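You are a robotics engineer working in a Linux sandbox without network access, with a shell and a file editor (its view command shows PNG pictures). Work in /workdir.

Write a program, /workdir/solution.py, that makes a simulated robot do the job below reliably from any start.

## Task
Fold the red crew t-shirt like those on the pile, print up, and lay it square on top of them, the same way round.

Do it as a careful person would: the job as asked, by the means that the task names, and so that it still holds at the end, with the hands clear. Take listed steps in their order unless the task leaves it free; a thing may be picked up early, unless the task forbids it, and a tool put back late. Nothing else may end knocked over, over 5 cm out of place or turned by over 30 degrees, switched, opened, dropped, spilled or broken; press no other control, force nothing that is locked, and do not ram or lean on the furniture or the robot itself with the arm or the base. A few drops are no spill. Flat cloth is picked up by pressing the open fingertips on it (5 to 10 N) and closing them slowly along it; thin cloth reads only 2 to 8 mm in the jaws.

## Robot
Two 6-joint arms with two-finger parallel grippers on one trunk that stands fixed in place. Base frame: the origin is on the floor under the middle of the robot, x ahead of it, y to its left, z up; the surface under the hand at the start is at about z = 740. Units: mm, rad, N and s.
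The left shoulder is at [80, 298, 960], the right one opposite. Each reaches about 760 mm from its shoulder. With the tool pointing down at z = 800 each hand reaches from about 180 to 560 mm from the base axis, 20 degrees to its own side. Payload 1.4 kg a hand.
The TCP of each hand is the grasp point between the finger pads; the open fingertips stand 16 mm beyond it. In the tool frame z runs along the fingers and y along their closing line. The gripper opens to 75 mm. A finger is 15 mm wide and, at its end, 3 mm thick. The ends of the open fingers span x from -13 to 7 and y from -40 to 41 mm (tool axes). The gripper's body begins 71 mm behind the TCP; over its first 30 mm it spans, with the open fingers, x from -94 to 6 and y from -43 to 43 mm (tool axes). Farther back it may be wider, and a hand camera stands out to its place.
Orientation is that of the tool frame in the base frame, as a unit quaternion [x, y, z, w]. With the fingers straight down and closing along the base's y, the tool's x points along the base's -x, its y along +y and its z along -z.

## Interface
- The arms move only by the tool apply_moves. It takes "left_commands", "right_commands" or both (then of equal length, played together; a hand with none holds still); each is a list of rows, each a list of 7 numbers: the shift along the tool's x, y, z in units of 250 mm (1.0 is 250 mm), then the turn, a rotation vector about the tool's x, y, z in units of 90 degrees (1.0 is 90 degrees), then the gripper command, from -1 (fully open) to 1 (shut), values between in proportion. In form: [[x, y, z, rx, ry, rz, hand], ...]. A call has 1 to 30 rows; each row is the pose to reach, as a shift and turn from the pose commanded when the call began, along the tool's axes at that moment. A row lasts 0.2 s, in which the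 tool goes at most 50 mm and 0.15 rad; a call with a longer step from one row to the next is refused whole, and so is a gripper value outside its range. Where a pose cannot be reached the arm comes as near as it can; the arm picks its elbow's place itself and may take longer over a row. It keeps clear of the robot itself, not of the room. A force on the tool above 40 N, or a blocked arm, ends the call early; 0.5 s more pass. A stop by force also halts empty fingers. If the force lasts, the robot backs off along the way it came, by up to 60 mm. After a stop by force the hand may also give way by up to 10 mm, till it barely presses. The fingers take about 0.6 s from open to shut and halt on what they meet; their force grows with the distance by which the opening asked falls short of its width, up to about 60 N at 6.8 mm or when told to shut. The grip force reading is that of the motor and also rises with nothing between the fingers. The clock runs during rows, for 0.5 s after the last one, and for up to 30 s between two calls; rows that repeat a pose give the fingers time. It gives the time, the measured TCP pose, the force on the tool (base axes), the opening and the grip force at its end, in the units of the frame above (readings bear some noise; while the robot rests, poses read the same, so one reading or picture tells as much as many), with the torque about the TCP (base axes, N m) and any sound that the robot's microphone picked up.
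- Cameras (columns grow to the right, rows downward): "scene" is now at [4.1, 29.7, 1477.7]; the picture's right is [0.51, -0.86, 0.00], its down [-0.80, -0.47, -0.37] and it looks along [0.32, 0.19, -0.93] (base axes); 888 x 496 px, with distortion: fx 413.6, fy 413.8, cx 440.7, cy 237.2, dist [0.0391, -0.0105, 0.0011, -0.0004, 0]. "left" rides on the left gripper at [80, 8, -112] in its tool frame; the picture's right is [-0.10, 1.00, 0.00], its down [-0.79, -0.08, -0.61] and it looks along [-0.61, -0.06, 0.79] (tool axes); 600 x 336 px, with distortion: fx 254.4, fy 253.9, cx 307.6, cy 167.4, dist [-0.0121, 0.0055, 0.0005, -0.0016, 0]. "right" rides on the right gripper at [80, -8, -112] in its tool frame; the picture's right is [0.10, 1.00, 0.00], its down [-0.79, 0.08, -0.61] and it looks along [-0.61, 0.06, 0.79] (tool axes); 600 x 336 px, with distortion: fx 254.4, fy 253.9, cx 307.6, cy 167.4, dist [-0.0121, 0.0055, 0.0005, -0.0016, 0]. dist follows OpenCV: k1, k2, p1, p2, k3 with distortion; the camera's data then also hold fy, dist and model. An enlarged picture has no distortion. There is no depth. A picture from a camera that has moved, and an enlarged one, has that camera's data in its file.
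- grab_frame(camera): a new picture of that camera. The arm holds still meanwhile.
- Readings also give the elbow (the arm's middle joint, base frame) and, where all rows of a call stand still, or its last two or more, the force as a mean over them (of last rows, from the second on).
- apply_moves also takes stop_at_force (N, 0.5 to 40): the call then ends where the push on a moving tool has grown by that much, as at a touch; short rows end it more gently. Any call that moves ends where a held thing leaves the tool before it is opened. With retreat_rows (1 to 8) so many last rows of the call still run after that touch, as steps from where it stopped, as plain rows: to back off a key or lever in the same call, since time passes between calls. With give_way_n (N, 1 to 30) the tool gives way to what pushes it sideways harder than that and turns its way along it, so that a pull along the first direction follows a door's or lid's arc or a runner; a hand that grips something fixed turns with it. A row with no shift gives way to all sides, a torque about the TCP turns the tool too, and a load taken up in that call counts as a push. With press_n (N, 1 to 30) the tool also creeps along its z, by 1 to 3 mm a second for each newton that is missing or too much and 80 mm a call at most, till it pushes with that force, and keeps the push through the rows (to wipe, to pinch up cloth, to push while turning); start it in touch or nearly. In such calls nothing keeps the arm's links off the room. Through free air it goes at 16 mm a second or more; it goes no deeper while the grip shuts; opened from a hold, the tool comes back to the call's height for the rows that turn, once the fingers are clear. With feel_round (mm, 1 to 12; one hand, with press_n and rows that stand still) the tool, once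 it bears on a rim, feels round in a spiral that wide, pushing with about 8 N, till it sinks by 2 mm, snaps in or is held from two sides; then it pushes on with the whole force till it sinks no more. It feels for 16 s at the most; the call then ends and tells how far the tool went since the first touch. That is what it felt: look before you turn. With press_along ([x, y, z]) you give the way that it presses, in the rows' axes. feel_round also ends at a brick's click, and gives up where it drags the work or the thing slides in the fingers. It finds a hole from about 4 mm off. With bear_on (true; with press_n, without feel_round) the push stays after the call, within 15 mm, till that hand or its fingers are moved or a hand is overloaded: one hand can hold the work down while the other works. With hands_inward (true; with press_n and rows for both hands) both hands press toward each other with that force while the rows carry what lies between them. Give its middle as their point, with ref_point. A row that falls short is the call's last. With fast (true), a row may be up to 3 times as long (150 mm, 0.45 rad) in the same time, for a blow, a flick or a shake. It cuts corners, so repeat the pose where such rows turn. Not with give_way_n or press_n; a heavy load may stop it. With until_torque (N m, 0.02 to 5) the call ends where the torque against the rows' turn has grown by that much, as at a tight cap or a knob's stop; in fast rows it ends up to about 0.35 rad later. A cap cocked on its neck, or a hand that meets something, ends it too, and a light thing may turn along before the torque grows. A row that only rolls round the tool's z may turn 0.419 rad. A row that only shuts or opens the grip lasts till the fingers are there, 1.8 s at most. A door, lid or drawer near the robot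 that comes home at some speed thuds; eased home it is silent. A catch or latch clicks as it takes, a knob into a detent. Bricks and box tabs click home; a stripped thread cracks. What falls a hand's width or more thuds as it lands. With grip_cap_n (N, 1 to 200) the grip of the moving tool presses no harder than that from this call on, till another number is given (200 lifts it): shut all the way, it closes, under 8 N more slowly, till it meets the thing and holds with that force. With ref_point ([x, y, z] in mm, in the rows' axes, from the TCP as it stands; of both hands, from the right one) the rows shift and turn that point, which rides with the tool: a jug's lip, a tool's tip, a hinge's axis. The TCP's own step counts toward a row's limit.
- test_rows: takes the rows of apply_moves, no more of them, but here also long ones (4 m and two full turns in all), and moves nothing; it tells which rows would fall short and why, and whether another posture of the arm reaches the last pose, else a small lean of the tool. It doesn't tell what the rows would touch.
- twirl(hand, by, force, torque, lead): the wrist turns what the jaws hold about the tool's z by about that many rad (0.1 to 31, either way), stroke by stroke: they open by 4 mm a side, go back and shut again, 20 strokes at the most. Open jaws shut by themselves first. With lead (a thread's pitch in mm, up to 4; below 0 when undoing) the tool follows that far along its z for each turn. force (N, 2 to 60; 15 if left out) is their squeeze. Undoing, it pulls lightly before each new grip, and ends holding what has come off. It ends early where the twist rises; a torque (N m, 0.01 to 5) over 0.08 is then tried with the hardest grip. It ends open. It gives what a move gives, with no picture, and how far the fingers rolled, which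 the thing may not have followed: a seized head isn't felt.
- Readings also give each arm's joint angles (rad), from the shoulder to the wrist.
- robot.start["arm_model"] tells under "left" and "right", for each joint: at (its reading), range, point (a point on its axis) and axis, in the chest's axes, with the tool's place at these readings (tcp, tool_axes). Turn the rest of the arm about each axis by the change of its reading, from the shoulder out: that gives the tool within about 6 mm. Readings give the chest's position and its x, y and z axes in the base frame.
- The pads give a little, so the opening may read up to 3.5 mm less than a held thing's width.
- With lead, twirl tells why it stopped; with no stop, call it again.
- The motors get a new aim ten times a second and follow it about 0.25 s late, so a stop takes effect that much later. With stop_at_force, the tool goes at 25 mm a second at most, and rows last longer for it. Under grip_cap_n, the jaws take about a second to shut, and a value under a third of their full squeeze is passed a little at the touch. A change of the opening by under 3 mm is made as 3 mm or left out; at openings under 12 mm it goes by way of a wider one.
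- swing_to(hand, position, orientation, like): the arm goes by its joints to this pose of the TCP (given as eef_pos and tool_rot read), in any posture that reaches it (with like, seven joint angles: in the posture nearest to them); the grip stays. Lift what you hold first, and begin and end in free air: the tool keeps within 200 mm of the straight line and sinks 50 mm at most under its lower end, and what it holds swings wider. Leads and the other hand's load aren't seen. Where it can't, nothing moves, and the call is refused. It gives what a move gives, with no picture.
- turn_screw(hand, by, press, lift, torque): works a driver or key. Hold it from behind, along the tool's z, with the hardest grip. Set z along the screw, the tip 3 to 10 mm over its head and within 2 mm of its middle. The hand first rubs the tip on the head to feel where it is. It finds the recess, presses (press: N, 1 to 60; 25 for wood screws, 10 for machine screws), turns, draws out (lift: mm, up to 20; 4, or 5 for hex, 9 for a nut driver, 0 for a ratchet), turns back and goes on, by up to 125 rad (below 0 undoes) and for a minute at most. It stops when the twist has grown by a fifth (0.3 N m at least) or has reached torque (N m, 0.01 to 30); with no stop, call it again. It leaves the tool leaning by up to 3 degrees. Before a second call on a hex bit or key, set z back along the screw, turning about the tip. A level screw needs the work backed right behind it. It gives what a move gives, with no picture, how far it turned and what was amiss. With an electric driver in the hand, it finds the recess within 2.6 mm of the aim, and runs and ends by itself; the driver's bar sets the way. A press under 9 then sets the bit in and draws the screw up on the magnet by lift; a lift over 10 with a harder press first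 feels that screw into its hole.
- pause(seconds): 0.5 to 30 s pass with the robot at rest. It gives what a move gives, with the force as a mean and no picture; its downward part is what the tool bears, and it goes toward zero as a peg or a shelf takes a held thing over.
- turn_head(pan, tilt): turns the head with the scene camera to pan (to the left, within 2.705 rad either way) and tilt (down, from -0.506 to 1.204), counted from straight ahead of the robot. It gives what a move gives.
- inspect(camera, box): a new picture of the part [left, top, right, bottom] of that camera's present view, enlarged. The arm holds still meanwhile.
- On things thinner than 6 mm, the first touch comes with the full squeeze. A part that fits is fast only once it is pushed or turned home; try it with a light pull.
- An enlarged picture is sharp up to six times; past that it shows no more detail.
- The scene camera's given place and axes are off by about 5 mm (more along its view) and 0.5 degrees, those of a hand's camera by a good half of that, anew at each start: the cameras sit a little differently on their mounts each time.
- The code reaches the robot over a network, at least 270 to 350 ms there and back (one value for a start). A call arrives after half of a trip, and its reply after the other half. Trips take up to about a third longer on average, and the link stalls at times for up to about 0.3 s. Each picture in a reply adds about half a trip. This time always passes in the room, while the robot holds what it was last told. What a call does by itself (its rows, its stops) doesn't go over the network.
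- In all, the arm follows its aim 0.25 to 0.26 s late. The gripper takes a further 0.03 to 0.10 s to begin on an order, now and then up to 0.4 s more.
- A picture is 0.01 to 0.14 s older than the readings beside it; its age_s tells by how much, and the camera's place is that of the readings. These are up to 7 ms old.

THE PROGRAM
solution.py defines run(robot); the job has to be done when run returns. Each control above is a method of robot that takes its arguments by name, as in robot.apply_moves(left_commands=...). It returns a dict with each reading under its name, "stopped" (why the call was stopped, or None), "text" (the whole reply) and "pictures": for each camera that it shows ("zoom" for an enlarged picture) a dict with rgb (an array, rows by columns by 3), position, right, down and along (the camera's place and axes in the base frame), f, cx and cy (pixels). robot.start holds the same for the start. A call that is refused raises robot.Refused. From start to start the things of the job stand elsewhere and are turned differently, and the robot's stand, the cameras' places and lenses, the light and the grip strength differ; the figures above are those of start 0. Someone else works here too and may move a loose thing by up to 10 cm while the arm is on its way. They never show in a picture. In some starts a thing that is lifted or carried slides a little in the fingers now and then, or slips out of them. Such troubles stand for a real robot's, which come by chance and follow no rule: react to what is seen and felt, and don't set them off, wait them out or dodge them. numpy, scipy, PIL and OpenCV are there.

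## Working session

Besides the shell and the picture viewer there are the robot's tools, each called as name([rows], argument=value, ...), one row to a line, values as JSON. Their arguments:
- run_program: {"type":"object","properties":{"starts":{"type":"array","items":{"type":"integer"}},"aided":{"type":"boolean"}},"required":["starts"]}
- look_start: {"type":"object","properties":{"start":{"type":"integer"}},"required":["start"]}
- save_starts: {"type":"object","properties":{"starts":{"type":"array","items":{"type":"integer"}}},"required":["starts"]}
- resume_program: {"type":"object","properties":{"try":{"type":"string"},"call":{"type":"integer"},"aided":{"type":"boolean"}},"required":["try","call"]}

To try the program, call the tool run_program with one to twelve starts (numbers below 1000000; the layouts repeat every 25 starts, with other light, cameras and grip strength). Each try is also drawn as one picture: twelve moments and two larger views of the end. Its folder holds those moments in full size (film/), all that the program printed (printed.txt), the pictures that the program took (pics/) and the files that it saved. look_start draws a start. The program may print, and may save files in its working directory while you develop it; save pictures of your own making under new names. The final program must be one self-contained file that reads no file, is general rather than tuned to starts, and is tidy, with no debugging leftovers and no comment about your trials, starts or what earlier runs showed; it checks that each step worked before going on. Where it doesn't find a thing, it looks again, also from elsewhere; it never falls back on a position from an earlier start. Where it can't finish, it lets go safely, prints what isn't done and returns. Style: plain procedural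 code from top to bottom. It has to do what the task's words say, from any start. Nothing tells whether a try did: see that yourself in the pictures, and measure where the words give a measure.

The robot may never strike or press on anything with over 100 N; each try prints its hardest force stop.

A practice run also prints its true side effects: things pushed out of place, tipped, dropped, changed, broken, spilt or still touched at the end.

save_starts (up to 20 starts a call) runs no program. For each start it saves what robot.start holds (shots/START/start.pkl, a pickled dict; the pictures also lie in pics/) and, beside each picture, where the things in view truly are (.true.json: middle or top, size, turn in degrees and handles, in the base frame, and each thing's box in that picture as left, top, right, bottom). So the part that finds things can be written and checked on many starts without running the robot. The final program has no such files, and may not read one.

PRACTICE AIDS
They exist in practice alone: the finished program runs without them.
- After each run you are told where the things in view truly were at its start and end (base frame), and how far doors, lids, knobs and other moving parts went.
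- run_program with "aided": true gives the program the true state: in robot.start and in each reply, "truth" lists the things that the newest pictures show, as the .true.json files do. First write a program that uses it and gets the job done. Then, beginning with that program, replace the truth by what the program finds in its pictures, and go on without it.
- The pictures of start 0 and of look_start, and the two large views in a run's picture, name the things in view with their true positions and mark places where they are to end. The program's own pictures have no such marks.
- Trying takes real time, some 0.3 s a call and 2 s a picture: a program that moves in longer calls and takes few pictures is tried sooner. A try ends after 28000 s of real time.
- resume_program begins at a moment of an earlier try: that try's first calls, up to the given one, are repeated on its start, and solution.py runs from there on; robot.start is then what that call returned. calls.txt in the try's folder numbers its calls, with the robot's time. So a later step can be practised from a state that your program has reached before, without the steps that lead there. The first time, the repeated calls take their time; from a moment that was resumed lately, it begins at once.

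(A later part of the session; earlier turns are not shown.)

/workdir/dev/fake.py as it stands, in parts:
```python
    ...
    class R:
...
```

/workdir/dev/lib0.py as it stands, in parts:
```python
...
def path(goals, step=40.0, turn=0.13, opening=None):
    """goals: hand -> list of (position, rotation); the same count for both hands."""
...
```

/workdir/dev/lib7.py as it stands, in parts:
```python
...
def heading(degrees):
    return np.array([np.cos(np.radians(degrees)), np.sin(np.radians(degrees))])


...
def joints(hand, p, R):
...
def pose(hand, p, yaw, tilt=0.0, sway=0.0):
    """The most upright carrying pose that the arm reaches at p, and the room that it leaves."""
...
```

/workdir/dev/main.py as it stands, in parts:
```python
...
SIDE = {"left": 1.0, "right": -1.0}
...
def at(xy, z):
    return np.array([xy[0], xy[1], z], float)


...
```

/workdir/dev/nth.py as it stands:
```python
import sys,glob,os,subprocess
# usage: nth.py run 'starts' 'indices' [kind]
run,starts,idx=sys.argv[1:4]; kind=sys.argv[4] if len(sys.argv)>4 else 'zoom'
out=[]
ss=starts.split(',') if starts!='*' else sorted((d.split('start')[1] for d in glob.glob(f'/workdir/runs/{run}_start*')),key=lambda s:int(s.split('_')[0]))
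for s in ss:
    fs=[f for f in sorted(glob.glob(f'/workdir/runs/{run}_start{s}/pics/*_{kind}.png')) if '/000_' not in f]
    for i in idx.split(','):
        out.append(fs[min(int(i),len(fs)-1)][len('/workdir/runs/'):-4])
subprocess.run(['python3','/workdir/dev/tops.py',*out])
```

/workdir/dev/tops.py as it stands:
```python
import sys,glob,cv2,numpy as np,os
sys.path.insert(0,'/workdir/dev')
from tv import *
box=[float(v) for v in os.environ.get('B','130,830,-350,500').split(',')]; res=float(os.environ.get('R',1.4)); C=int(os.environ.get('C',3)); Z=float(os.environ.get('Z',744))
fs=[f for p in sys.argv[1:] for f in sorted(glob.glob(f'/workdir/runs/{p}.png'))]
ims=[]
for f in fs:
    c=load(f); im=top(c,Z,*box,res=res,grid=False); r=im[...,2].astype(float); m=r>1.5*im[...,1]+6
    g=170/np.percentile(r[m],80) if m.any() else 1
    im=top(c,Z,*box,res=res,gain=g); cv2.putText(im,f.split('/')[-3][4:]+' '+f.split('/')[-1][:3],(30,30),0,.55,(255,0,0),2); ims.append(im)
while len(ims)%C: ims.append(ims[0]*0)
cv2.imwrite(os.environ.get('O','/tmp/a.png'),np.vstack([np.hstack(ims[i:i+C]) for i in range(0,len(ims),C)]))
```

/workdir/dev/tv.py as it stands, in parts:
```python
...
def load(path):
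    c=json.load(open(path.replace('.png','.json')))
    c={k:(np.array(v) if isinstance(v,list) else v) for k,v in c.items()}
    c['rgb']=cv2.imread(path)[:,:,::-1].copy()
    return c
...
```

View /tmp/a.png

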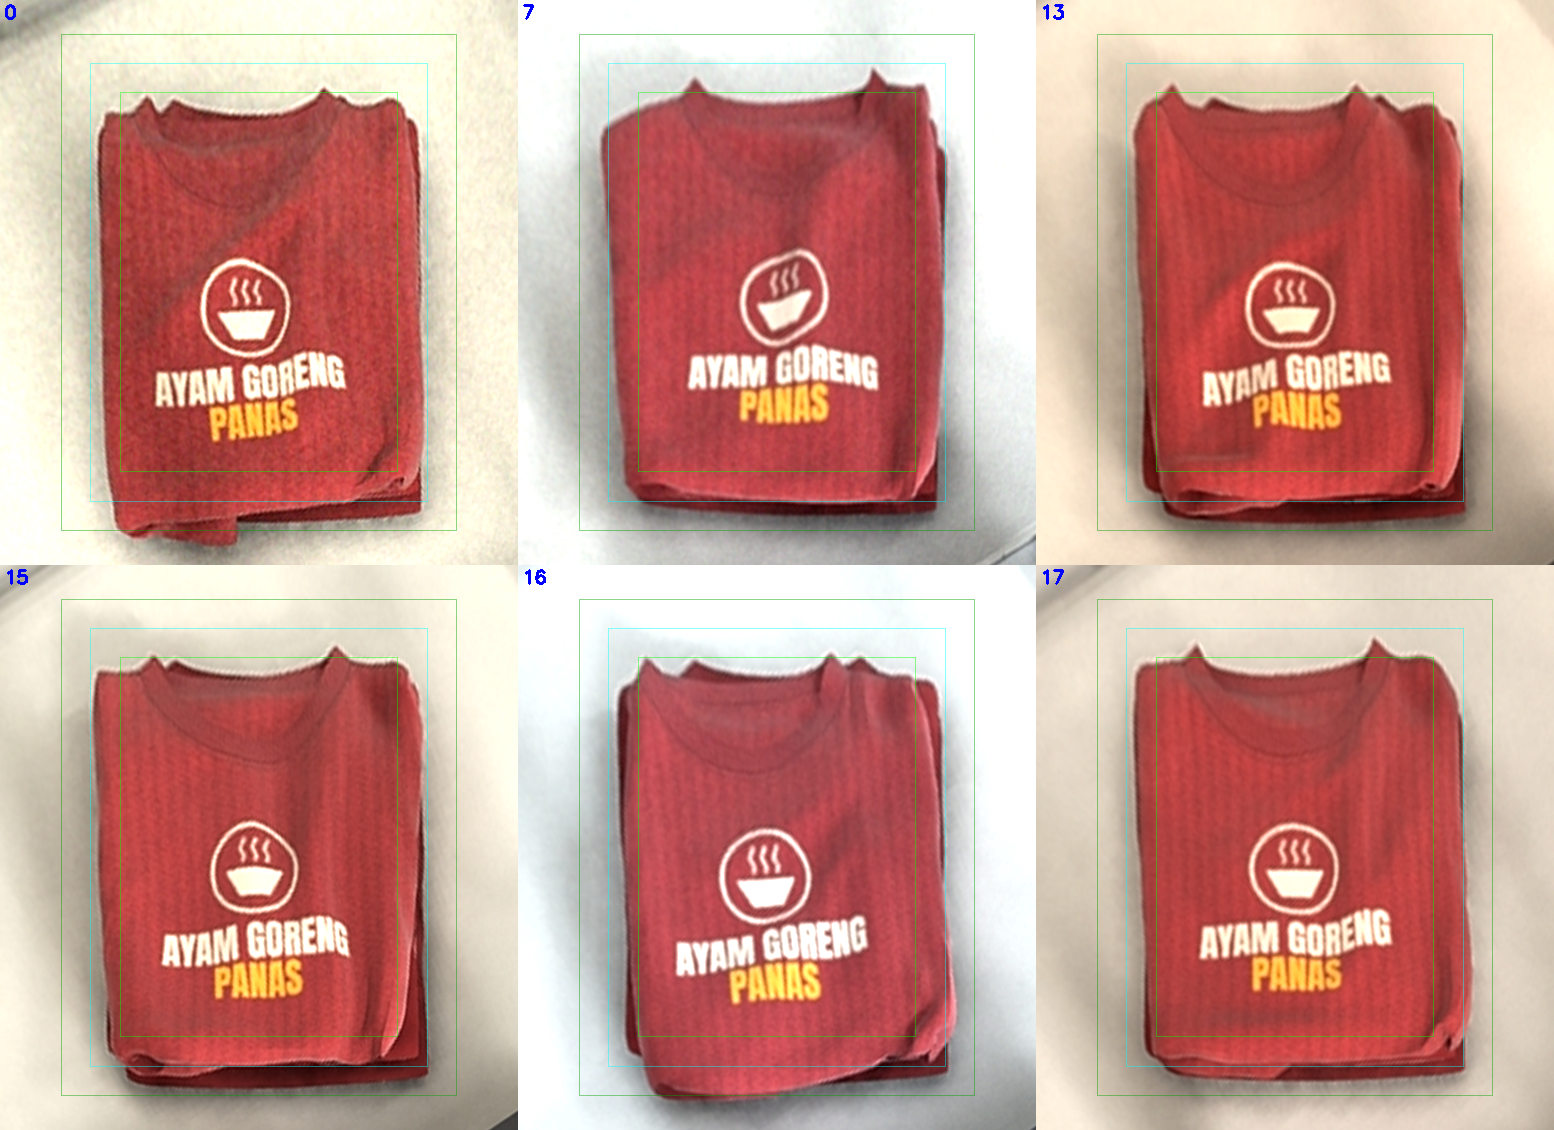

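View /workdir/runs/011_start17/film.png

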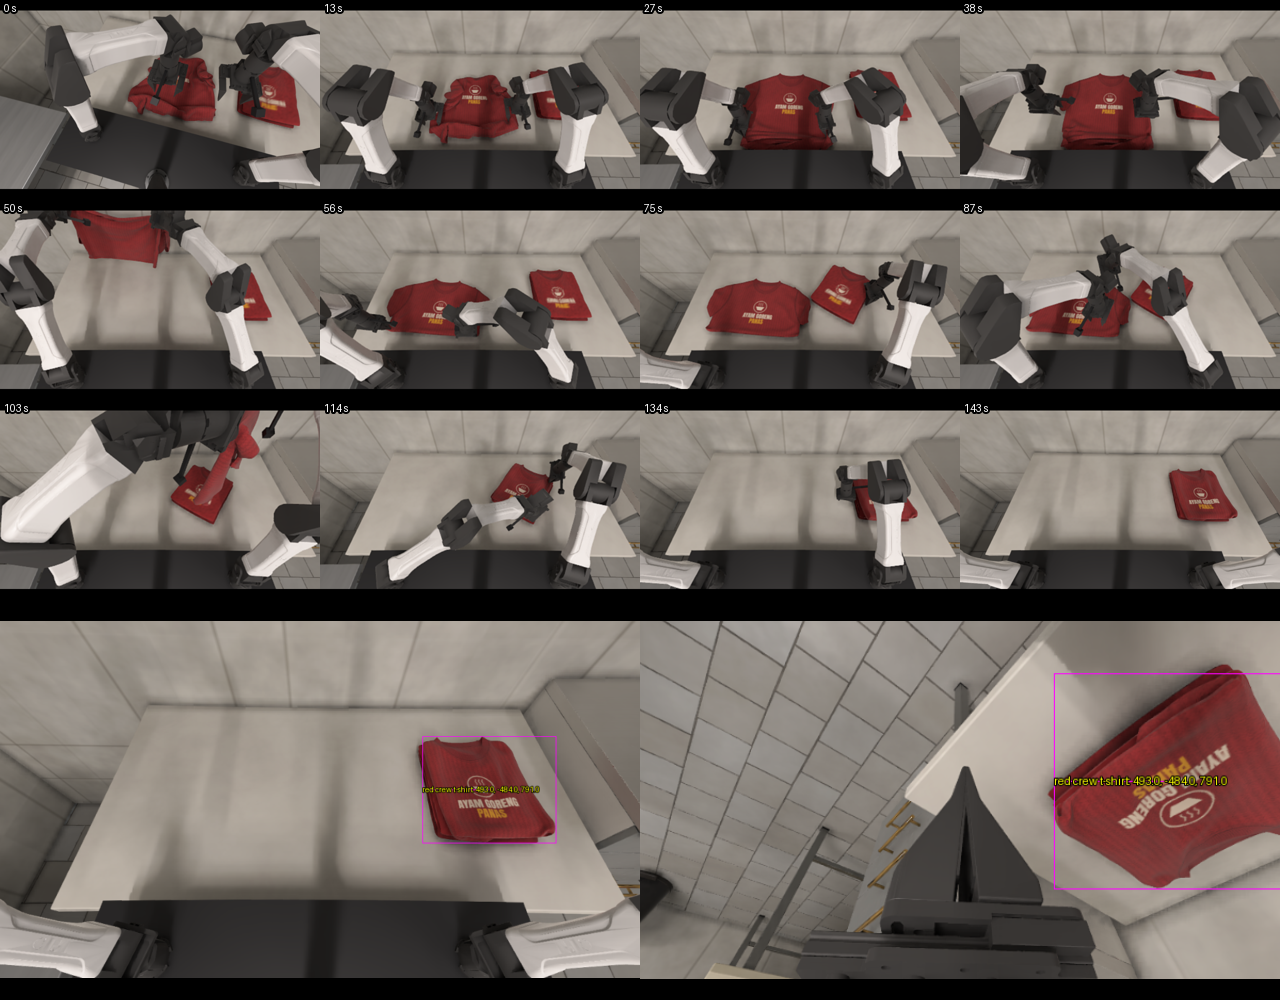

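```bash
cd /workdir; sed -n '/TARGET/,$p' runs/011_start10/log.txt | cut -c1-420; sed -n '/^def park/,/^def pinch/p' dev/main.py; grep -h TARGET runs/011_start*/log.txt
```

```text
TARGET 471.5 -224.5 -25.537693710796177
pinch {'left': (([262.,  95.]), -20, -20, 4), 'right': (([539.,  69.]), 15, 15, 30)}
[219s/3694] hover | l (261,97,821) e(1,1,6) F(-2,3,1) w62.2 g0 | r (529,69,820) e(1,3,4) F(-2,-2,0) w61.5 g0
   truth {centre: [413, 213, 747], corners: [[498, -47, 749], [584, 440, 742], [276, 466, 753], [250, -17, 759]], top_z: 781, own_corners: [[585, 431, 751], [535, 3, 749], [457, -49, 761], [513, 457, 742]], neck: [602, 189, 742]}
   truth {centre: [471, -227, 769], yaw: -115}
   truth {centre: [468, -224, 749], yaw: -114}
disturbed 0.0
[222s/3747] touched | l (259,98,762) e(3,-3,10) F(0,1,3) w62.2 g0 | r (530,69,763) e(16,12,36) F(-8,-6,6) w61.5 g0
[225s/3873] closed | l (259,98,761) e(7,-8,17) F(1,-0,11) w4.4 g54 | r (531,72,762) e(25,20,49) F(-6,-6,9) w4.8 g52
[226s/3932] raised | l (261,97,776) e(1,1,2) F(1,1,-2) w4.4 g54 | r (528,69,773) e(-0,3,-2) F(0,2,-1) w4.8 g52
[235s/4214] hanging | l (270,-256,1276) e(20,6,-11) F(0,5,-9) w4.1 g52 | r (502,-395,1283) e(-8,8,-7) F(0,2,4) w4.4 g49
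   truth {centre: [386, -346, 1116], corners: [[475, -470, 934], [576, -399, 1101], [293, -244, 935], [240, -324, 1215]], top_z: 1301, own_corners: [[491, -455, 936], [510, -416, 1217], [406, -392, 1088], [415, -395, 825]], neck: [552, -404, 1179]}
   truth {centre: [436, -211, 794], corners: [[562, -374, 792], [635, -148, 796], [339, -44, 821], [264, -249, 783]], top_z: 833, own_corners: [[558, -246, 781], [530, -343, 782], [523, -188, 789], [442, -292, 780]], neck: [607, -281, 781]}
   truth {centre: [471, -227, 769], yaw: -115}
   truth {centre: [468, -224, 749], yaw: -114}
[244s/4445] down | l (270,-249,825) e(9,1,13) F(-1,6,-0) w4.1 g52 | r (522,-373,808) e(-3,14,-5) F(-1,2,2) w4.4 g49
   EXTRA None {'left hand out of reach, approached as far as the arm can': 'row 4 (row 4: the arm would meet the other arm; short by 11.0 mm and 0.017 rad)', 'right hand out of reach, approached as far as the arm can': 'row 4 (row 4: the arm would meet the other arm; short by 21.0 mm and 0.052 rad)'}
[252s/4594] released | l (262,-245,839) e(0,0,0) F(4,-9,1) w30.3 g0 | r (528,-382,831) e(0,0,0) F(-1,1,0) w30.3 g0
   EXTRA None {'left hand out of reach, approached as far as the arm can': 'row 1 (row 1: the arm would meet the other arm; short by 42.0 mm and 0.035 rad)'}
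   truth {centre: [436, -211, 793], corners: [[545, -387, 802], [635, -147, 795], [339, -43, 820], [260, -252, 808]], top_z: 832, own_corners: [[558, -246, 781], [530, -343, 783], [523, -188, 789], [442, -292, 780]], neck: [608, -280, 781]}
   truth {centre: [471, -227, 769], yaw: -115}
   truth {centre: [468, -224, 749], yaw: -114}
   EXTRA None {'left hand out of reach, approached as far as the arm can': 'row 1 (row 1: the arm would meet the other arm; short by 44.0 mm and 0.052 rad)'}
   truth {centre: [436, -211, 793], corners: [[545, -387, 802], [635, -147, 795], [339, -43, 820], [260, -252, 808]], top_z: 832, own_corners: [[558, -246, 781], [530, -343, 783], [523, -188, 789], [442, -292, 780]], neck: [608, -280, 781]}
   truth {centre: [468, -224, 749], yaw: -114}
   truth {centre: [471, -227, 769], yaw: -115}
   EXTRA None {'right hand out of reach, approached as far as the arm can': 'row 13 (row 13: the arm would meet the other arm; short by 7.0 mm and 0.017 rad)'}
   truth {centre: [436, -211, 793], corners: [[545, -387, 802], [635, -147, 795], [339, -43, 820], [260, -252, 808]], top_z: 832, own_corners: [[558, -246, 781], [530, -343, 783], [523, -188, 789], [442, -292, 780]], neck: [608, -280, 781]}
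   truth {centre: [471, -227, 769], yaw: -115}
   truth {centre: [468, -224, 749], yaw: -114}
disturbed 0.0
   EXTRA None {'right hand out of reach, approached as far as the arm can': 'row 1 (row 1: the arm would meet the other arm; short by 18.0 mm and 0.035 rad)'}
   EXTRA None {'right hand out of reach, approached as far as the arm can': 'row 1 (row 1: the arm would meet the other arm; short by 24.0 mm and 0.14 rad)'}
   EXTRA None {'right hand out of reach, approached as far as the arm can': 'row 1 (row 1: the arm would meet the other arm; short by 6.0 mm and 0.14 rad)'}
   EXTRA None {'left hand out of reach, approached as far as the arm can': 'row 1 (row 1: the arm would meet the other arm; short by 39.0 mm and 0.052 rad)', 'right hand out of reach, approached as far as the arm can': 'row 1 (row 1: the arm would meet the other arm; short by 1.0 mm and 0.087 rad)'}
   truth {centre: [436, -211, 793], corners: [[545, -387, 802], [635, -147, 795], [339, -43, 820], [260, -252, 808]], top_z: 832, own_corners: [[558, -246, 781], [530, -343, 783], [523, -188, 789], [442, -292, 780]], neck: [608, -280, 781]}
   truth {centre: [471, -227, 769], yaw: -115}
   truth {centre: [468, -224, 749], yaw: -114}
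NOTE slid [0. 0.] 0
def park(robot):
    """Takes the hands out of the head camera's view of the table."""
    ways = {}
    for hand in HANDS:
        p, s = tip_of(hand), SIDE[hand]
        if np.linalg.norm(p - [120, s * 560, 984]) > 30:
            ways[hand] = [(np.clip(p[0], 280, 650), p[1], max(p[2], 910), yaw_of(hand)),
                          (330, s * max(420, s * p[1]), 964, s * 30), (120, s * 560, 984, s * 60)]
    if ways and not carry(robot, ways, step=49):
        for hand in ways:
            carry(robot, {hand: ways[hand][1:]})
    aim.update({hand: measured(hand) for hand in ways})


def pinch(robot, spots, opening, force, thickness=0.7):
TARGET 550.5 -234.8 -27.83041468932137
TARGET 471.5 -224.5 -25.537693710796177
TARGET 530.4 -277.7 -33.35032107988559
TARGET 504.1 -275.6 -37.50673555953547
TARGET 491.1 -263.2 -33.87970432057856
TARGET 502.3 -266.1 -36.43189252451992
TARGET 546.6 -277.3 -34.80679000877472
TARGET 523.9 -296.7 -38.875008813407604
TARGET 499.0 -270.3 -36.93923945371695
TARGET 504.6 -278.9 -32.4591181280431
TARGET 536.3 -255.5 -32.03243600089163
```

View /workdir/runs/011_start10/film.png

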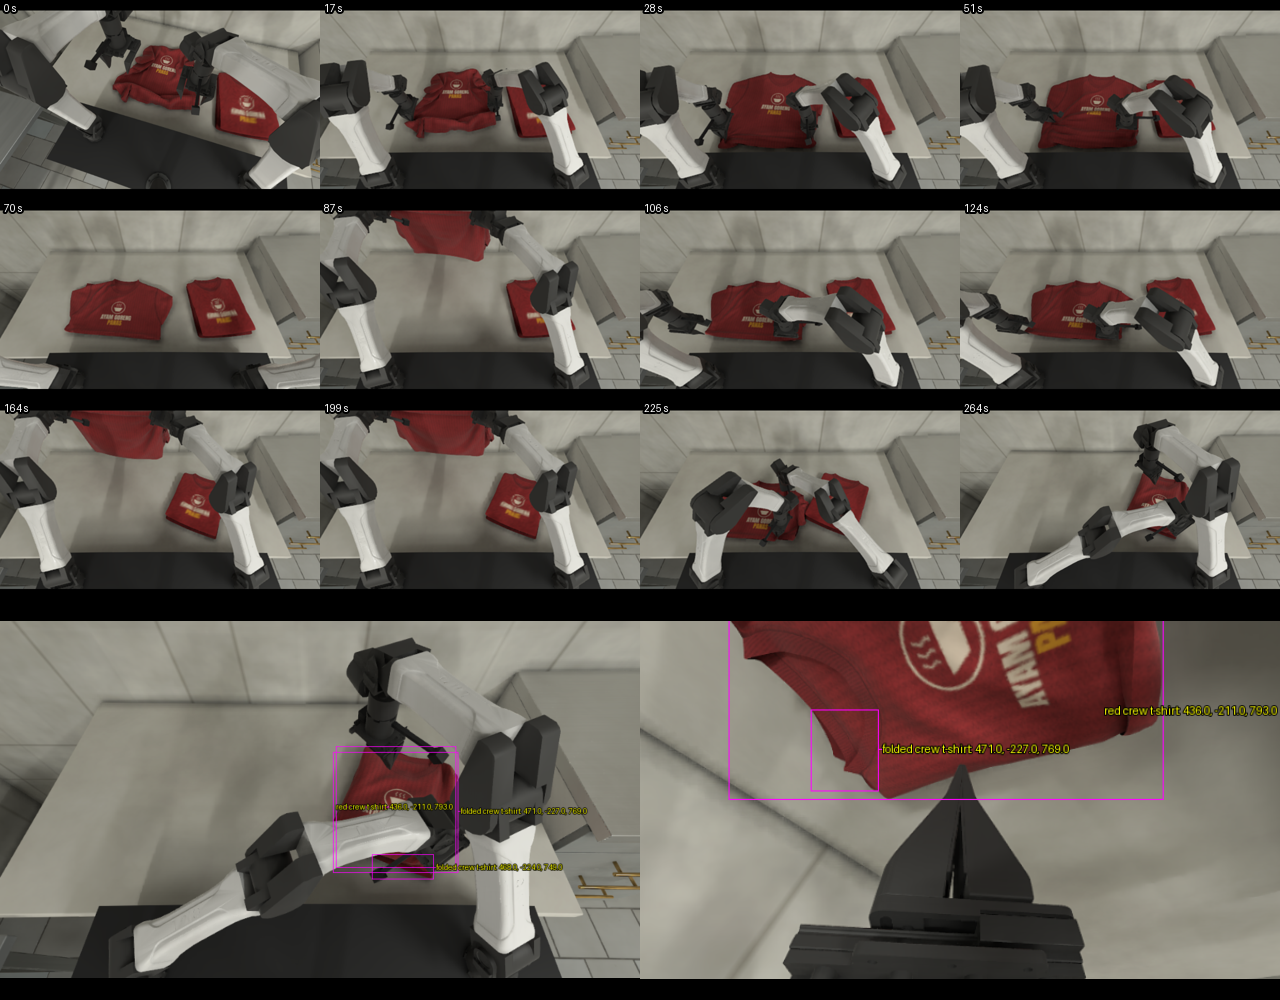

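```bash
cd /workdir; cat > /tmp/c.py <<'E'
import sys; sys.path.insert(0,'/workdir')
import numpy as np, solution as S
np.set_printoptions(precision=0,suppress=True)
def arm(hand,tip,yaw,tilt=0):
    tip=np.array(tip,float); R=S.pose(hand,tip,yaw,tilt); p=tip-R@S.TIP; q,room=S.joints(hand,p,R)
    out=S.at(S.heading(np.degrees(q[0])),0); sh=np.array([60,300*S.SIDE[hand],960.])+20*out; el=sh+264*(np.sin(q[1])*out+[0,0,np.cos(q[1])])
    w=p-166.2*R[:,2]-44*R[:,0]; pitch=np.arctan2(-R[2,2],R[:,2]@out); w4=w-74*(np.cos(pitch)*out-[0,0,np.sin(pitch)])
    return dict(R=R,p=p,sh=sh,el=el,w=w,w4=w4,cam=p+R@[80,0,-112],body=p+R@[-94,0,-90],lean=np.degrees(np.arccos(-R[2,2])))
def seg(p,a,b):
    t=np.clip((p-a)@(b-a)/((b-a)@(b-a)),0,1); return np.linalg.norm(p-a-t*(b-a))
for name,l,r in (('10 down',(261,-250,799),(525,-387,799)),('10 stuck',(262,-245,824),(528,-382,816)),('10 rel',(261,-250,859),(525,-387,859)),('19 down',(263,-237,799),(519,-439,799)),('19 rel',(263,-237,859),(519,-439,859)),('19 up',(280,-237,910),(519,-439,910)),('15 rel',(273,-255,859),(520,-431,859)),('15 up',(280,-255,910),(520,-431,910)),('7 up',(282,-272,910),(537,-446,910))):
    L=arm('left',l,-55); Rr=arm('right',r,-5)
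    print(name,'lean',round(L['lean']),'w',L['w'],'w4',L['w4'],'cam',L['cam'],'el',Rr['el'],{k:round(seg(L[k],Rr['sh'],Rr['el'])) for k in ('w','w4','cam','body')})
E
python3 /tmp/c.py; cat dev/t8.py
```

```text
10 down lean 24 w [ 258. -211.  982.] w4 [ 247. -183. 1049.] cam [ 198. -140.  883.] el [ 318. -346. 1066.] {'w': 130, 'w4': 150, 'cam': 210, 'body': 127}
10 stuck lean 26 w [ 256. -200. 1005.] w4 [ 245. -170. 1072.] cam [ 198. -132.  904.] el [ 311. -342. 1080.] {'w': 135, 'w4': 163, 'cam': 209, 'body': 119}
10 rel lean 28 w [ 254. -199. 1038.] w4 [ 241. -167. 1104.] cam [ 196. -134.  934.] el [ 301. -343. 1099.] {'w': 134, 'w4': 171, 'cam': 198, 'body': 107}
19 down lean 22 w [ 261. -204.  983.] w4 [ 251. -178. 1051.] cam [ 201. -130.  888.] el [ 309. -371. 1072.] {'w': 153, 'w4': 172, 'cam': 223, 'body': 148}
19 rel lean 26 w [ 257. -192. 1040.] w4 [ 245. -162. 1107.] cam [ 198. -124.  939.] el [ 292. -366. 1104.] {'w': 158, 'w4': 192, 'cam': 214, 'body': 130}
19 up lean 30 w [ 267. -181. 1088.] w4 [ 252. -147. 1152.] cam [ 212. -120.  980.] el [ 278. -362. 1124.] {'w': 171, 'w4': 212, 'cam': 217, 'body': 129}
15 rel lean 30 w [ 262. -199. 1037.] w4 [ 248. -164. 1101.] cam [ 206. -137.  930.] el [ 301. -365. 1090.] {'w': 150, 'w4': 190, 'cam': 206, 'body': 116}
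15 up lean 34 w [ 263. -188. 1083.] w4 [ 248. -149. 1145.] cam [ 211. -133.  971.] el [ 277. -358. 1126.] {'w': 161, 'w4': 205, 'cam': 205, 'body': 119}
7 up lean 38 w [ 262. -193. 1078.] w4 [ 245. -151. 1136.] cam [ 212. -146.  961.] el [ 279. -363. 1123.] {'w': 158, 'w4': 205, 'cam': 196, 'body': 114}
"""dry run of solution.py, fed with the pictures of run 010"""
import sys,os,glob,pickle,time; sys.path.insert(0,'/workdir/dev'); os.chdir('/tmp'); starts=[int(a) for a in sys.argv[1:]]; sys.argv=sys.argv[:1]
src=open('/workdir/dev/fake.py').read().replace("S.run(r)","test(S,r)").replace("if cam[2]<762 or","if").replace("worst[0]<0.02","worst[0]<0.02 and worst[1][2]>750").replace("s.d[h+'_tool_rot']=list","s.d[h+'_gripper_width']=max(4.5,37.5*(1-r[6]));s.d[h+'_tool_rot']=list")
exec(src)
from tv import load
def test(S,r):
    S.say=lambda *a:print(*a); S.log_extra=lambda r:None; S.snap=lambda r:None
    d=f'/workdir/runs/010_start{N}/pics'; zs=[load(f) for f in sorted(glob.glob(d+'/*_zoom.png'))]; sc=load(sorted(glob.glob(d+'/*_scene.png'))[1])
    if 'AGAIN' not in open(d+'/../log.txt').read(): del zs[1]
    k=[0]
    r.grab_frame=lambda **kw:{'pictures':{'scene':sc}}; r.inspect=lambda **kw:{'pictures':{'zoom':zs[min(k[0],len(zs)-1)]}}
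    lg,cr=S.let_go,S.carry
    def let_go(r): lg(r); k[0]+=1
    def carry(r,w,step=40,**kw):
        if step==18: k[0]+=1
        return cr(r,w,step,**kw)
    S.let_go,S.carry=let_go,carry
    t=time.time(); S.run(r); print('cpu',time.time()-t)
for N in starts:
    print('=====',N); run(N)/tmp/c.py:8: RuntimeWarning: invalid value encountered in arccos
  return dict(R=R,p=p,sh=sh,el=el,w=w,w4=w4,cam=p+R@[80,0,-112],body=p+R@[-94,0,-90],lean=np.degrees(np.arccos(-R[2,2])))
```

```bash
cd /workdir; tail -16 runs/011_start10/calls.txt | cut -c1-260; grep -h EXTRA runs/011_start19/log.txt runs/010_start2/log.txt runs/009_start0/log.txt | cut -c1-500; cat dev/fake.py; python3 - <<'E'
import pickle,glob,json
for s in range(20):
    f=glob.glob(f'/workdir/shots/{s}/pics/*scene*.true.json')
    t=json.load(open(f[0])); t=t if isinstance(t,list) else t.get('things',t)
    print(s,[(x['name'][:6],x.get('centre') or x.get('middle'),x.get('yaw')) for x in t])
E
```

```text
101 239.9 s apply_moves
102 243.9 s apply_moves
103 244.2 s grab_frame
104 250.2 s apply_moves
105 251.9 s apply_moves
106 253.1 s apply_moves
107 253.4 s inspect
108 254.7 s apply_moves
109 255.0 s inspect
110 258.6 s apply_moves
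111 258.9 s inspect
112 260.2 s apply_moves
113 261.2 s apply_moves
114 262.3 s apply_moves
115 263.3 s apply_moves
116 263.6 s inspect
   EXTRA None {'right hand out of reach, approached as far as the arm can': 'row 2 (row 2: the arm would meet the other arm; short by 6.0 mm and 0.0 rad)'}
   EXTRA None {'left hand out of reach, approached as far as the arm can': "row 1 (row 1: the arm would meet the robot's body; short by 1.0 mm and 0.105 rad)"}
   EXTRA None {'left hand out of reach, approached as far as the arm can': "row 1 (row 1: the arm would meet the robot's body; short by 4.0 mm and 0.122 rad)"}
   EXTRA None {'left hand out of reach, approached as far as the arm can': "row 1 (row 1: the arm would meet the robot's body; short by 2.0 mm and 0.14 rad)"}
   EXTRA None {'right hand out of reach, approached as far as the arm can': 'row 3 (row 3: the arm would meet the other arm; short by 23.0 mm and 0.07 rad)'}
"""kinematic dry run: checks row lengths and reach"""
import sys,pickle,importlib.util,numpy as np
from scipy.spatial.transform import Rotation as Rot
def run(start):
    spec=importlib.util.spec_from_file_location('s','/workdir/solution.py'); S=importlib.util.module_from_spec(spec); spec.loader.exec_module(S)
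    class R:
        Refused=RuntimeError
        def __init__(s):
            s.start=pickle.load(open(f'/workdir/shots/{start}/start.pkl','rb')); s.d=dict(s.start)
        def rep(s,dt=0.5):
            s.d['time_s']+=dt; d=dict(s.d); d['pictures']=dict(d['pictures'],zoom=d['pictures']['scene']); return d
        def apply_moves(s,**k):
            n=0
            for h in S.HANDS:
                rows=k.get(h+'_commands')
                if not rows: continue
                n=len(rows)
                p0=np.array(s.d[h+'_eef_pos']);R0=Rot.from_quat(s.d[h+'_tool_rot']); lp,lR=p0,R0; worst=(9,None)
                for r in rows:
                    p=p0+R0.apply(np.array(r[:3])*250);Rr=R0*Rot.from_rotvec(np.array(r[3:6])*np.pi/2)
                    f=3 if k.get('fast') else 1
                    assert np.linalg.norm(p-lp)<=50*f and (lR.inv()*Rr).magnitude()<=.15*f,(p,lp)
                    lp,lR=p,Rr
                    q,room=S.joints(h,p,Rr.as_matrix())
                    if room<worst[0]: worst=(room,p.round(),q)
                    cam=p+Rr.apply([80,0,-112])
                    if cam[2]<762 or (cam[0]<190 and abs(cam[1])<435 and 850<cam[2]<915): print('  !! camera',h,cam.round())
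                if worst[0]<0.02: print('  !! reach',h,worst)
                s.d[h+'_eef_pos']=[round(float(v),1) for v in p];s.d[h+'_tool_rot']=list(Rr.as_quat())
            return s.rep(n*.2+.9)
        def swing_to(s,hand,position,orientation,**k):
            s.d[hand+'_eef_pos']=position;s.d[hand+'_tool_rot']=orientation; return s.rep(2)
        def __getattr__(s,n): return lambda **k: s.rep()
    r=R(); S.log=lambda t:None; S.run(r); print('start',start,'time',r.d['time_s'])
for a in sys.argv[1:]: run(int(a))
0 [('red cr', [478.0, 155.0, 757.0], None), ('folded', [536.0, -340.0, 769.0], -80.0), ('folded', [538.0, -327.0, 749.0], -83.0)]
1 [('red cr', [481.0, 16.0, 757.0], None), ('folded', [527.0, -475.0, 769.0], -89.0), ('folded', [532.0, -471.0, 749.0], -92.0)]
2 [('red cr', [415.0, 130.0, 757.0], None), ('folded', [433.0, -337.0, 769.0], -75.0), ('folded', [433.0, -330.0, 749.0], -78.0)]
3 [('red cr', [444.0, 7.0, 757.0], None), ('folded', [393.0, -484.0, 769.0], -72.0), ('folded', [393.0, -482.0, 749.0], -74.0)]
4 [('red cr', [418.0, 141.0, 757.0], None), ('folded', [452.0, -348.0, 769.0], -88.0), ('folded', [458.0, -343.0, 749.0], -91.0)]
5 [('red cr', [476.0, 36.0, 757.0], None), ('folded', [424.0, -433.0, 769.0], -77.0), ('folded', [425.0, -424.0, 749.0], -80.0)]
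6 [('red cr', [414.0, 64.0, 757.0], None), ('folded', [359.0, -440.0, 769.0], -93.0), ('folded', [364.0, -440.0, 749.0], -95.0)]
7 [('red cr', [470.0, -24.0, 757.0], None), ('folded', [470.0, -487.0, 769.0], -96.0), ('folded', [475.0, -489.0, 749.0], -98.0)]
8 [('red cr', [414.0, -40.0, 757.0], None), ('folded', [478.0, -509.0, 769.0], -95.0), ('folded', [483.0, -512.0, 749.0], -98.0)]
9 [('red cr', [513.0, 157.0, 757.0], None), ('folded', [513.0, -342.0, 769.0], -91.0), ('folded', [519.0, -341.0, 749.0], -94.0)]
10 [('red cr', [478.0, 133.0, 757.0], None), ('folded', [446.0, -322.0, 769.0], -82.0), ('folded', [448.0, -310.0, 749.0], -85.0)]
11 [('red cr', [473.0, 103.0, 757.0], None), ('folded', [478.0, -356.0, 769.0], -95.0), ('folded', [482.0, -359.0, 749.0], -97.0)]
12 [('red cr', [455.0, 108.0, 757.0], None)]
13 [('red cr', [466.0, 126.0, 757.0], None), ('folded', [438.0, -398.0, 769.0], -93.0), ('folded', [443.0, -399.0, 749.0], -96.0)]
14 [('red cr', [471.0, 136.0, 757.0], None), ('folded', [422.0, -346.0, 769.0], -80.0), ('folded', [424.0, -334.0, 749.0], -82.0)]
15 [('red cr', [429.0, 124.0, 757.0], None), ('folded', [426.0, -402.0, 769.0], -81.0), ('folded', [428.0, -389.0, 749.0], -83.0)]
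16 [('red cr', [448.0, 99.0, 757.0], None), ('folded', [462.0, -394.0, 769.0], -82.0), ('folded', [465.0, -381.0, 749.0], -84.0)]
17 [('red cr', [437.0, 10.0, 757.0], None)]
18 [('red cr', [436.0, 8.0, 757.0], None), ('folded', [506.0, -504.0, 769.0], -85.0), ('folded', [509.0, -495.0, 749.0], -87.0)]
19 [('red cr', [443.0, 2.0, 757.0], None), ('folded', [381.0, -511.0, 769.0], -75.0)]
```

```bash
cd /workdir; for s in 0 7 9 10 12 13 14 15 16 17 18 19; do grep -E "hanging" runs/011_start$s/log.txt | sed -n 2p | cut -c1-150; done; for s in 0 7 9 10 12 13 14 15 16 17 18 19; do grep -E "hanging" runs/011_start$s/log.txt | sed -n 1p | cut -c1-150; done; for s in 7 13 15 16 17; do echo == $s; grep -E "rumple|lengths" runs/011_start$s/log.txt | sed -n 3,6p| cut -c1-150; done; B=200,660,-120,560 R=0.9 C=2 python3 dev/nth.py 011 10,14,13,15 4
```

```text
[55s/1241] hanging | l (735,403,1132) e(-0,-3,-6) F(10,3,3) w2.1 g60 | r (695,-38,1129) e(-3,3,-8) F(-1,0,-2) w1.8 g60
[52s/1056] hanging | l (734,402,1126) e(-1,-4,-12) F(-10,-3,-4) w2.2 g59 | r (690,-31,1126) e(-9,10,-11) F(-10,-4,-6) w2.2 g59
[53s/1031] hanging | l (733,404,1131) e(-3,-2,-7) F(10,1,3) w4.0 g42 | r (694,-38,1130) e(-4,3,-7) F(-1,-0,-1) w2.6 g42
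[56s/1047] hanging | l (732,405,1134) e(-3,-1,-4) F(-10,-2,-5) w2.0 g54 | r (693,-37,1130) e(-5,4,-6) F(10,5,2) w2.7 g54
[54s/1060] hanging | l (732,401,1131) e(-3,-5,-7) F(-6,-2,-2) w2.6 g50 | r (693,-30,1121) e(-5,11,-16) F(-10,-5,-5) w3.9 g50
[53s/1050] hanging | l (733,403,1130) e(-3,-3,-8) F(-11,-3,-5) w2.1 g59 | r (698,-43,1119) e(-0,-2,-18) F(-9,-4,-4) w2.8 g41
[66s/1191] hanging | l (734,403,1130) e(-1,-3,-8) F(8,2,4) w1.2 g52 | r (698,-37,1132) e(-1,4,-5) F(-11,-3,-4) w1.6 g52
[61s/1279] hanging | l (735,400,1132) e(-1,-5,-6) F(6,1,2) w2.5 g58 | r (695,-36,1124) e(-3,5,-12) F(-9,-4,-4) w2.2 g58
[53s/1044] hanging | l (732,404,1127) e(-3,-2,-11) F(-6,-2,-4) w2.9 g54 | r (696,-34,1131) e(-2,7,-6) F(-8,-4,-5) w1.1 g54
[50s/1074] hanging | l (733,398,1129) e(-2,-8,-9) F(-3,-0,-1) w1.6 g59 | r (695,-34,1123) e(-3,7,-14) F(-9,-3,-4) w2.1 g59
[53s/1013] hanging | l (733,402,1137) e(-3,-3,-2) F(-11,-3,-4) w1.9 g60 | r (690,-34,1126) e(-8,7,-11) F(-8,-3,-4) w2.7 g50
[50s/1034] hanging | l (734,405,1130) e(-1,-1,-8) F(11,2,3) w3.6 g49 | r (694,-35,1123) e(-4,6,-14) F(2,1,1) w2.9 g59
[24s/439] hanging | l (683,338,1200) e(-0,-4,-8) F(0,-1,1) w3.6 g60 | r (681,-86,1194) e(-3,4,-12) F(-8,-1,-4) w3.1 g59
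[22s/366] hanging | l (681,270,1200) e(-3,-5,-8) F(-6,-1,-5) w3.9 g59 | r (682,-153,1195) e(-2,5,-13) F(-9,-1,-6) w3.6 g43
[23s/376] hanging | l (684,308,1202) e(0,-7,-6) F(3,-1,2) w3.3 g51 | r (687,-113,1196) e(3,5,-11) F(-8,-1,-6) w3.6 g51
[23s/402] hanging | l (682,353,1202) e(-1,-4,-6) F(2,0,2) w3.4 g54 | r (685,-75,1195) e(0,1,-11) F(-5,-1,-2) w3.1 g45
[25s/477] hanging | l (683,265,1199) e(-1,-10,-9) F(4,-1,2) w3.9 g9 | r (679,-147,1192) e(-5,11,-15) F(-6,-1,-6) w4.4 g50
[23s/429] hanging | l (686,269,1201) e(2,-6,-7) F(9,-2,5) w3.8 g59 | r (688,-158,1205) e(4,0,-2) F(-6,-0,-4) w2.9 g59
[24s/431] hanging | l (686,339,1197) e(2,-0,-11) F(8,1,4) w3.9 g49 | r (684,-87,1196) e(-1,6,-11) F(-10,-2,-7) w2.5 g52
[23s/437] hanging | l (681,275,1202) e(-3,-5,-5) F(-7,-1,-6) w2.9 g58 | r (680,-147,1197) e(-4,7,-10) F(-7,-0,-6) w4.3 g58
[23s/407] hanging | l (683,284,1204) e(-1,-0,-4) F(5,-1,4) w3.2 g54 | r (684,-146,1198) e(-1,4,-9) F(-5,1,-4) w4.0 g48
[22s/436] hanging | l (683,269,1204) e(-1,-7,-4) F(-2,-2,-1) w3.1 g58 | r (683,-152,1192) e(-1,6,-16) F(-8,-1,-6) w5.0 g56
[22s/385] hanging | l (684,267,1191) e(1,-8,-17) F(-7,0,-5) w4.2 g60 | r (683,-154,1196) e(-1,4,-11) F(-8,-1,-5) w3.8 g60
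[22s/403] hanging | l (684,274,1202) e(0,-2,-6) F(9,-1,4) w3.6 g59 | r (681,-156,1198) e(-3,2,-9) F(-6,-1,-4) w3.1 g59
== 7
rumple [493.6   42.52] -4 creases 100.0 shoulders 160.0 neck 189.0 seams 242.0
lengths [263. 278. 284.] unevenness 0.35
rumple [431.44 222.71] -5 creases 88.0 shoulders 173.0 neck 199.0 seams 245.0
lengths [175. 167. 156.] unevenness 0.03
== 13
rumple [492.49  39.72] -5 creases 120.0 shoulders 162.0 neck 190.0 seams 238.0
lengths [273. 283. 300.] unevenness 0.25
rumple [427.38 221.04] -5 creases 52.0 shoulders 168.0 neck 195.0 seams 244.0
lengths [163. 164. 159.] unevenness 0.02
== 15
rumple [490.51  61.83] -2 creases 32.0 shoulders 163.0 neck 193.0 seams 237.0
lengths [293. 298. 291.] unevenness 0.2
rumple [427.64 221.81] -4 creases 256.0 shoulders 173.0 neck 195.0 seams 245.0
lengths [165. 161. 157.] unevenness 0.09
== 16
rumple [491.1   56.77] -2 creases 0.0 shoulders 162.0 neck 187.0 seams 239.0
lengths [293. 301. 304.] unevenness 0.36
rumple [441.28 223.65] -5 creases 164.0 shoulders 160.0 neck 187.0 seams 237.0
lengths [173. 174. 173.] unevenness 0.36
== 17
rumple [493.31  47.87] -2 creases 28.0 shoulders 165.0 neck 193.0 seams 237.0
lengths [294. 301. 308.] unevenness 0.14
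rumple [433.66 219.21] -6 creases 0.0 shoulders 173.0 neck 198.0 seams 245.0
lengths [163. 168. 169.] unevenness 0.0
```

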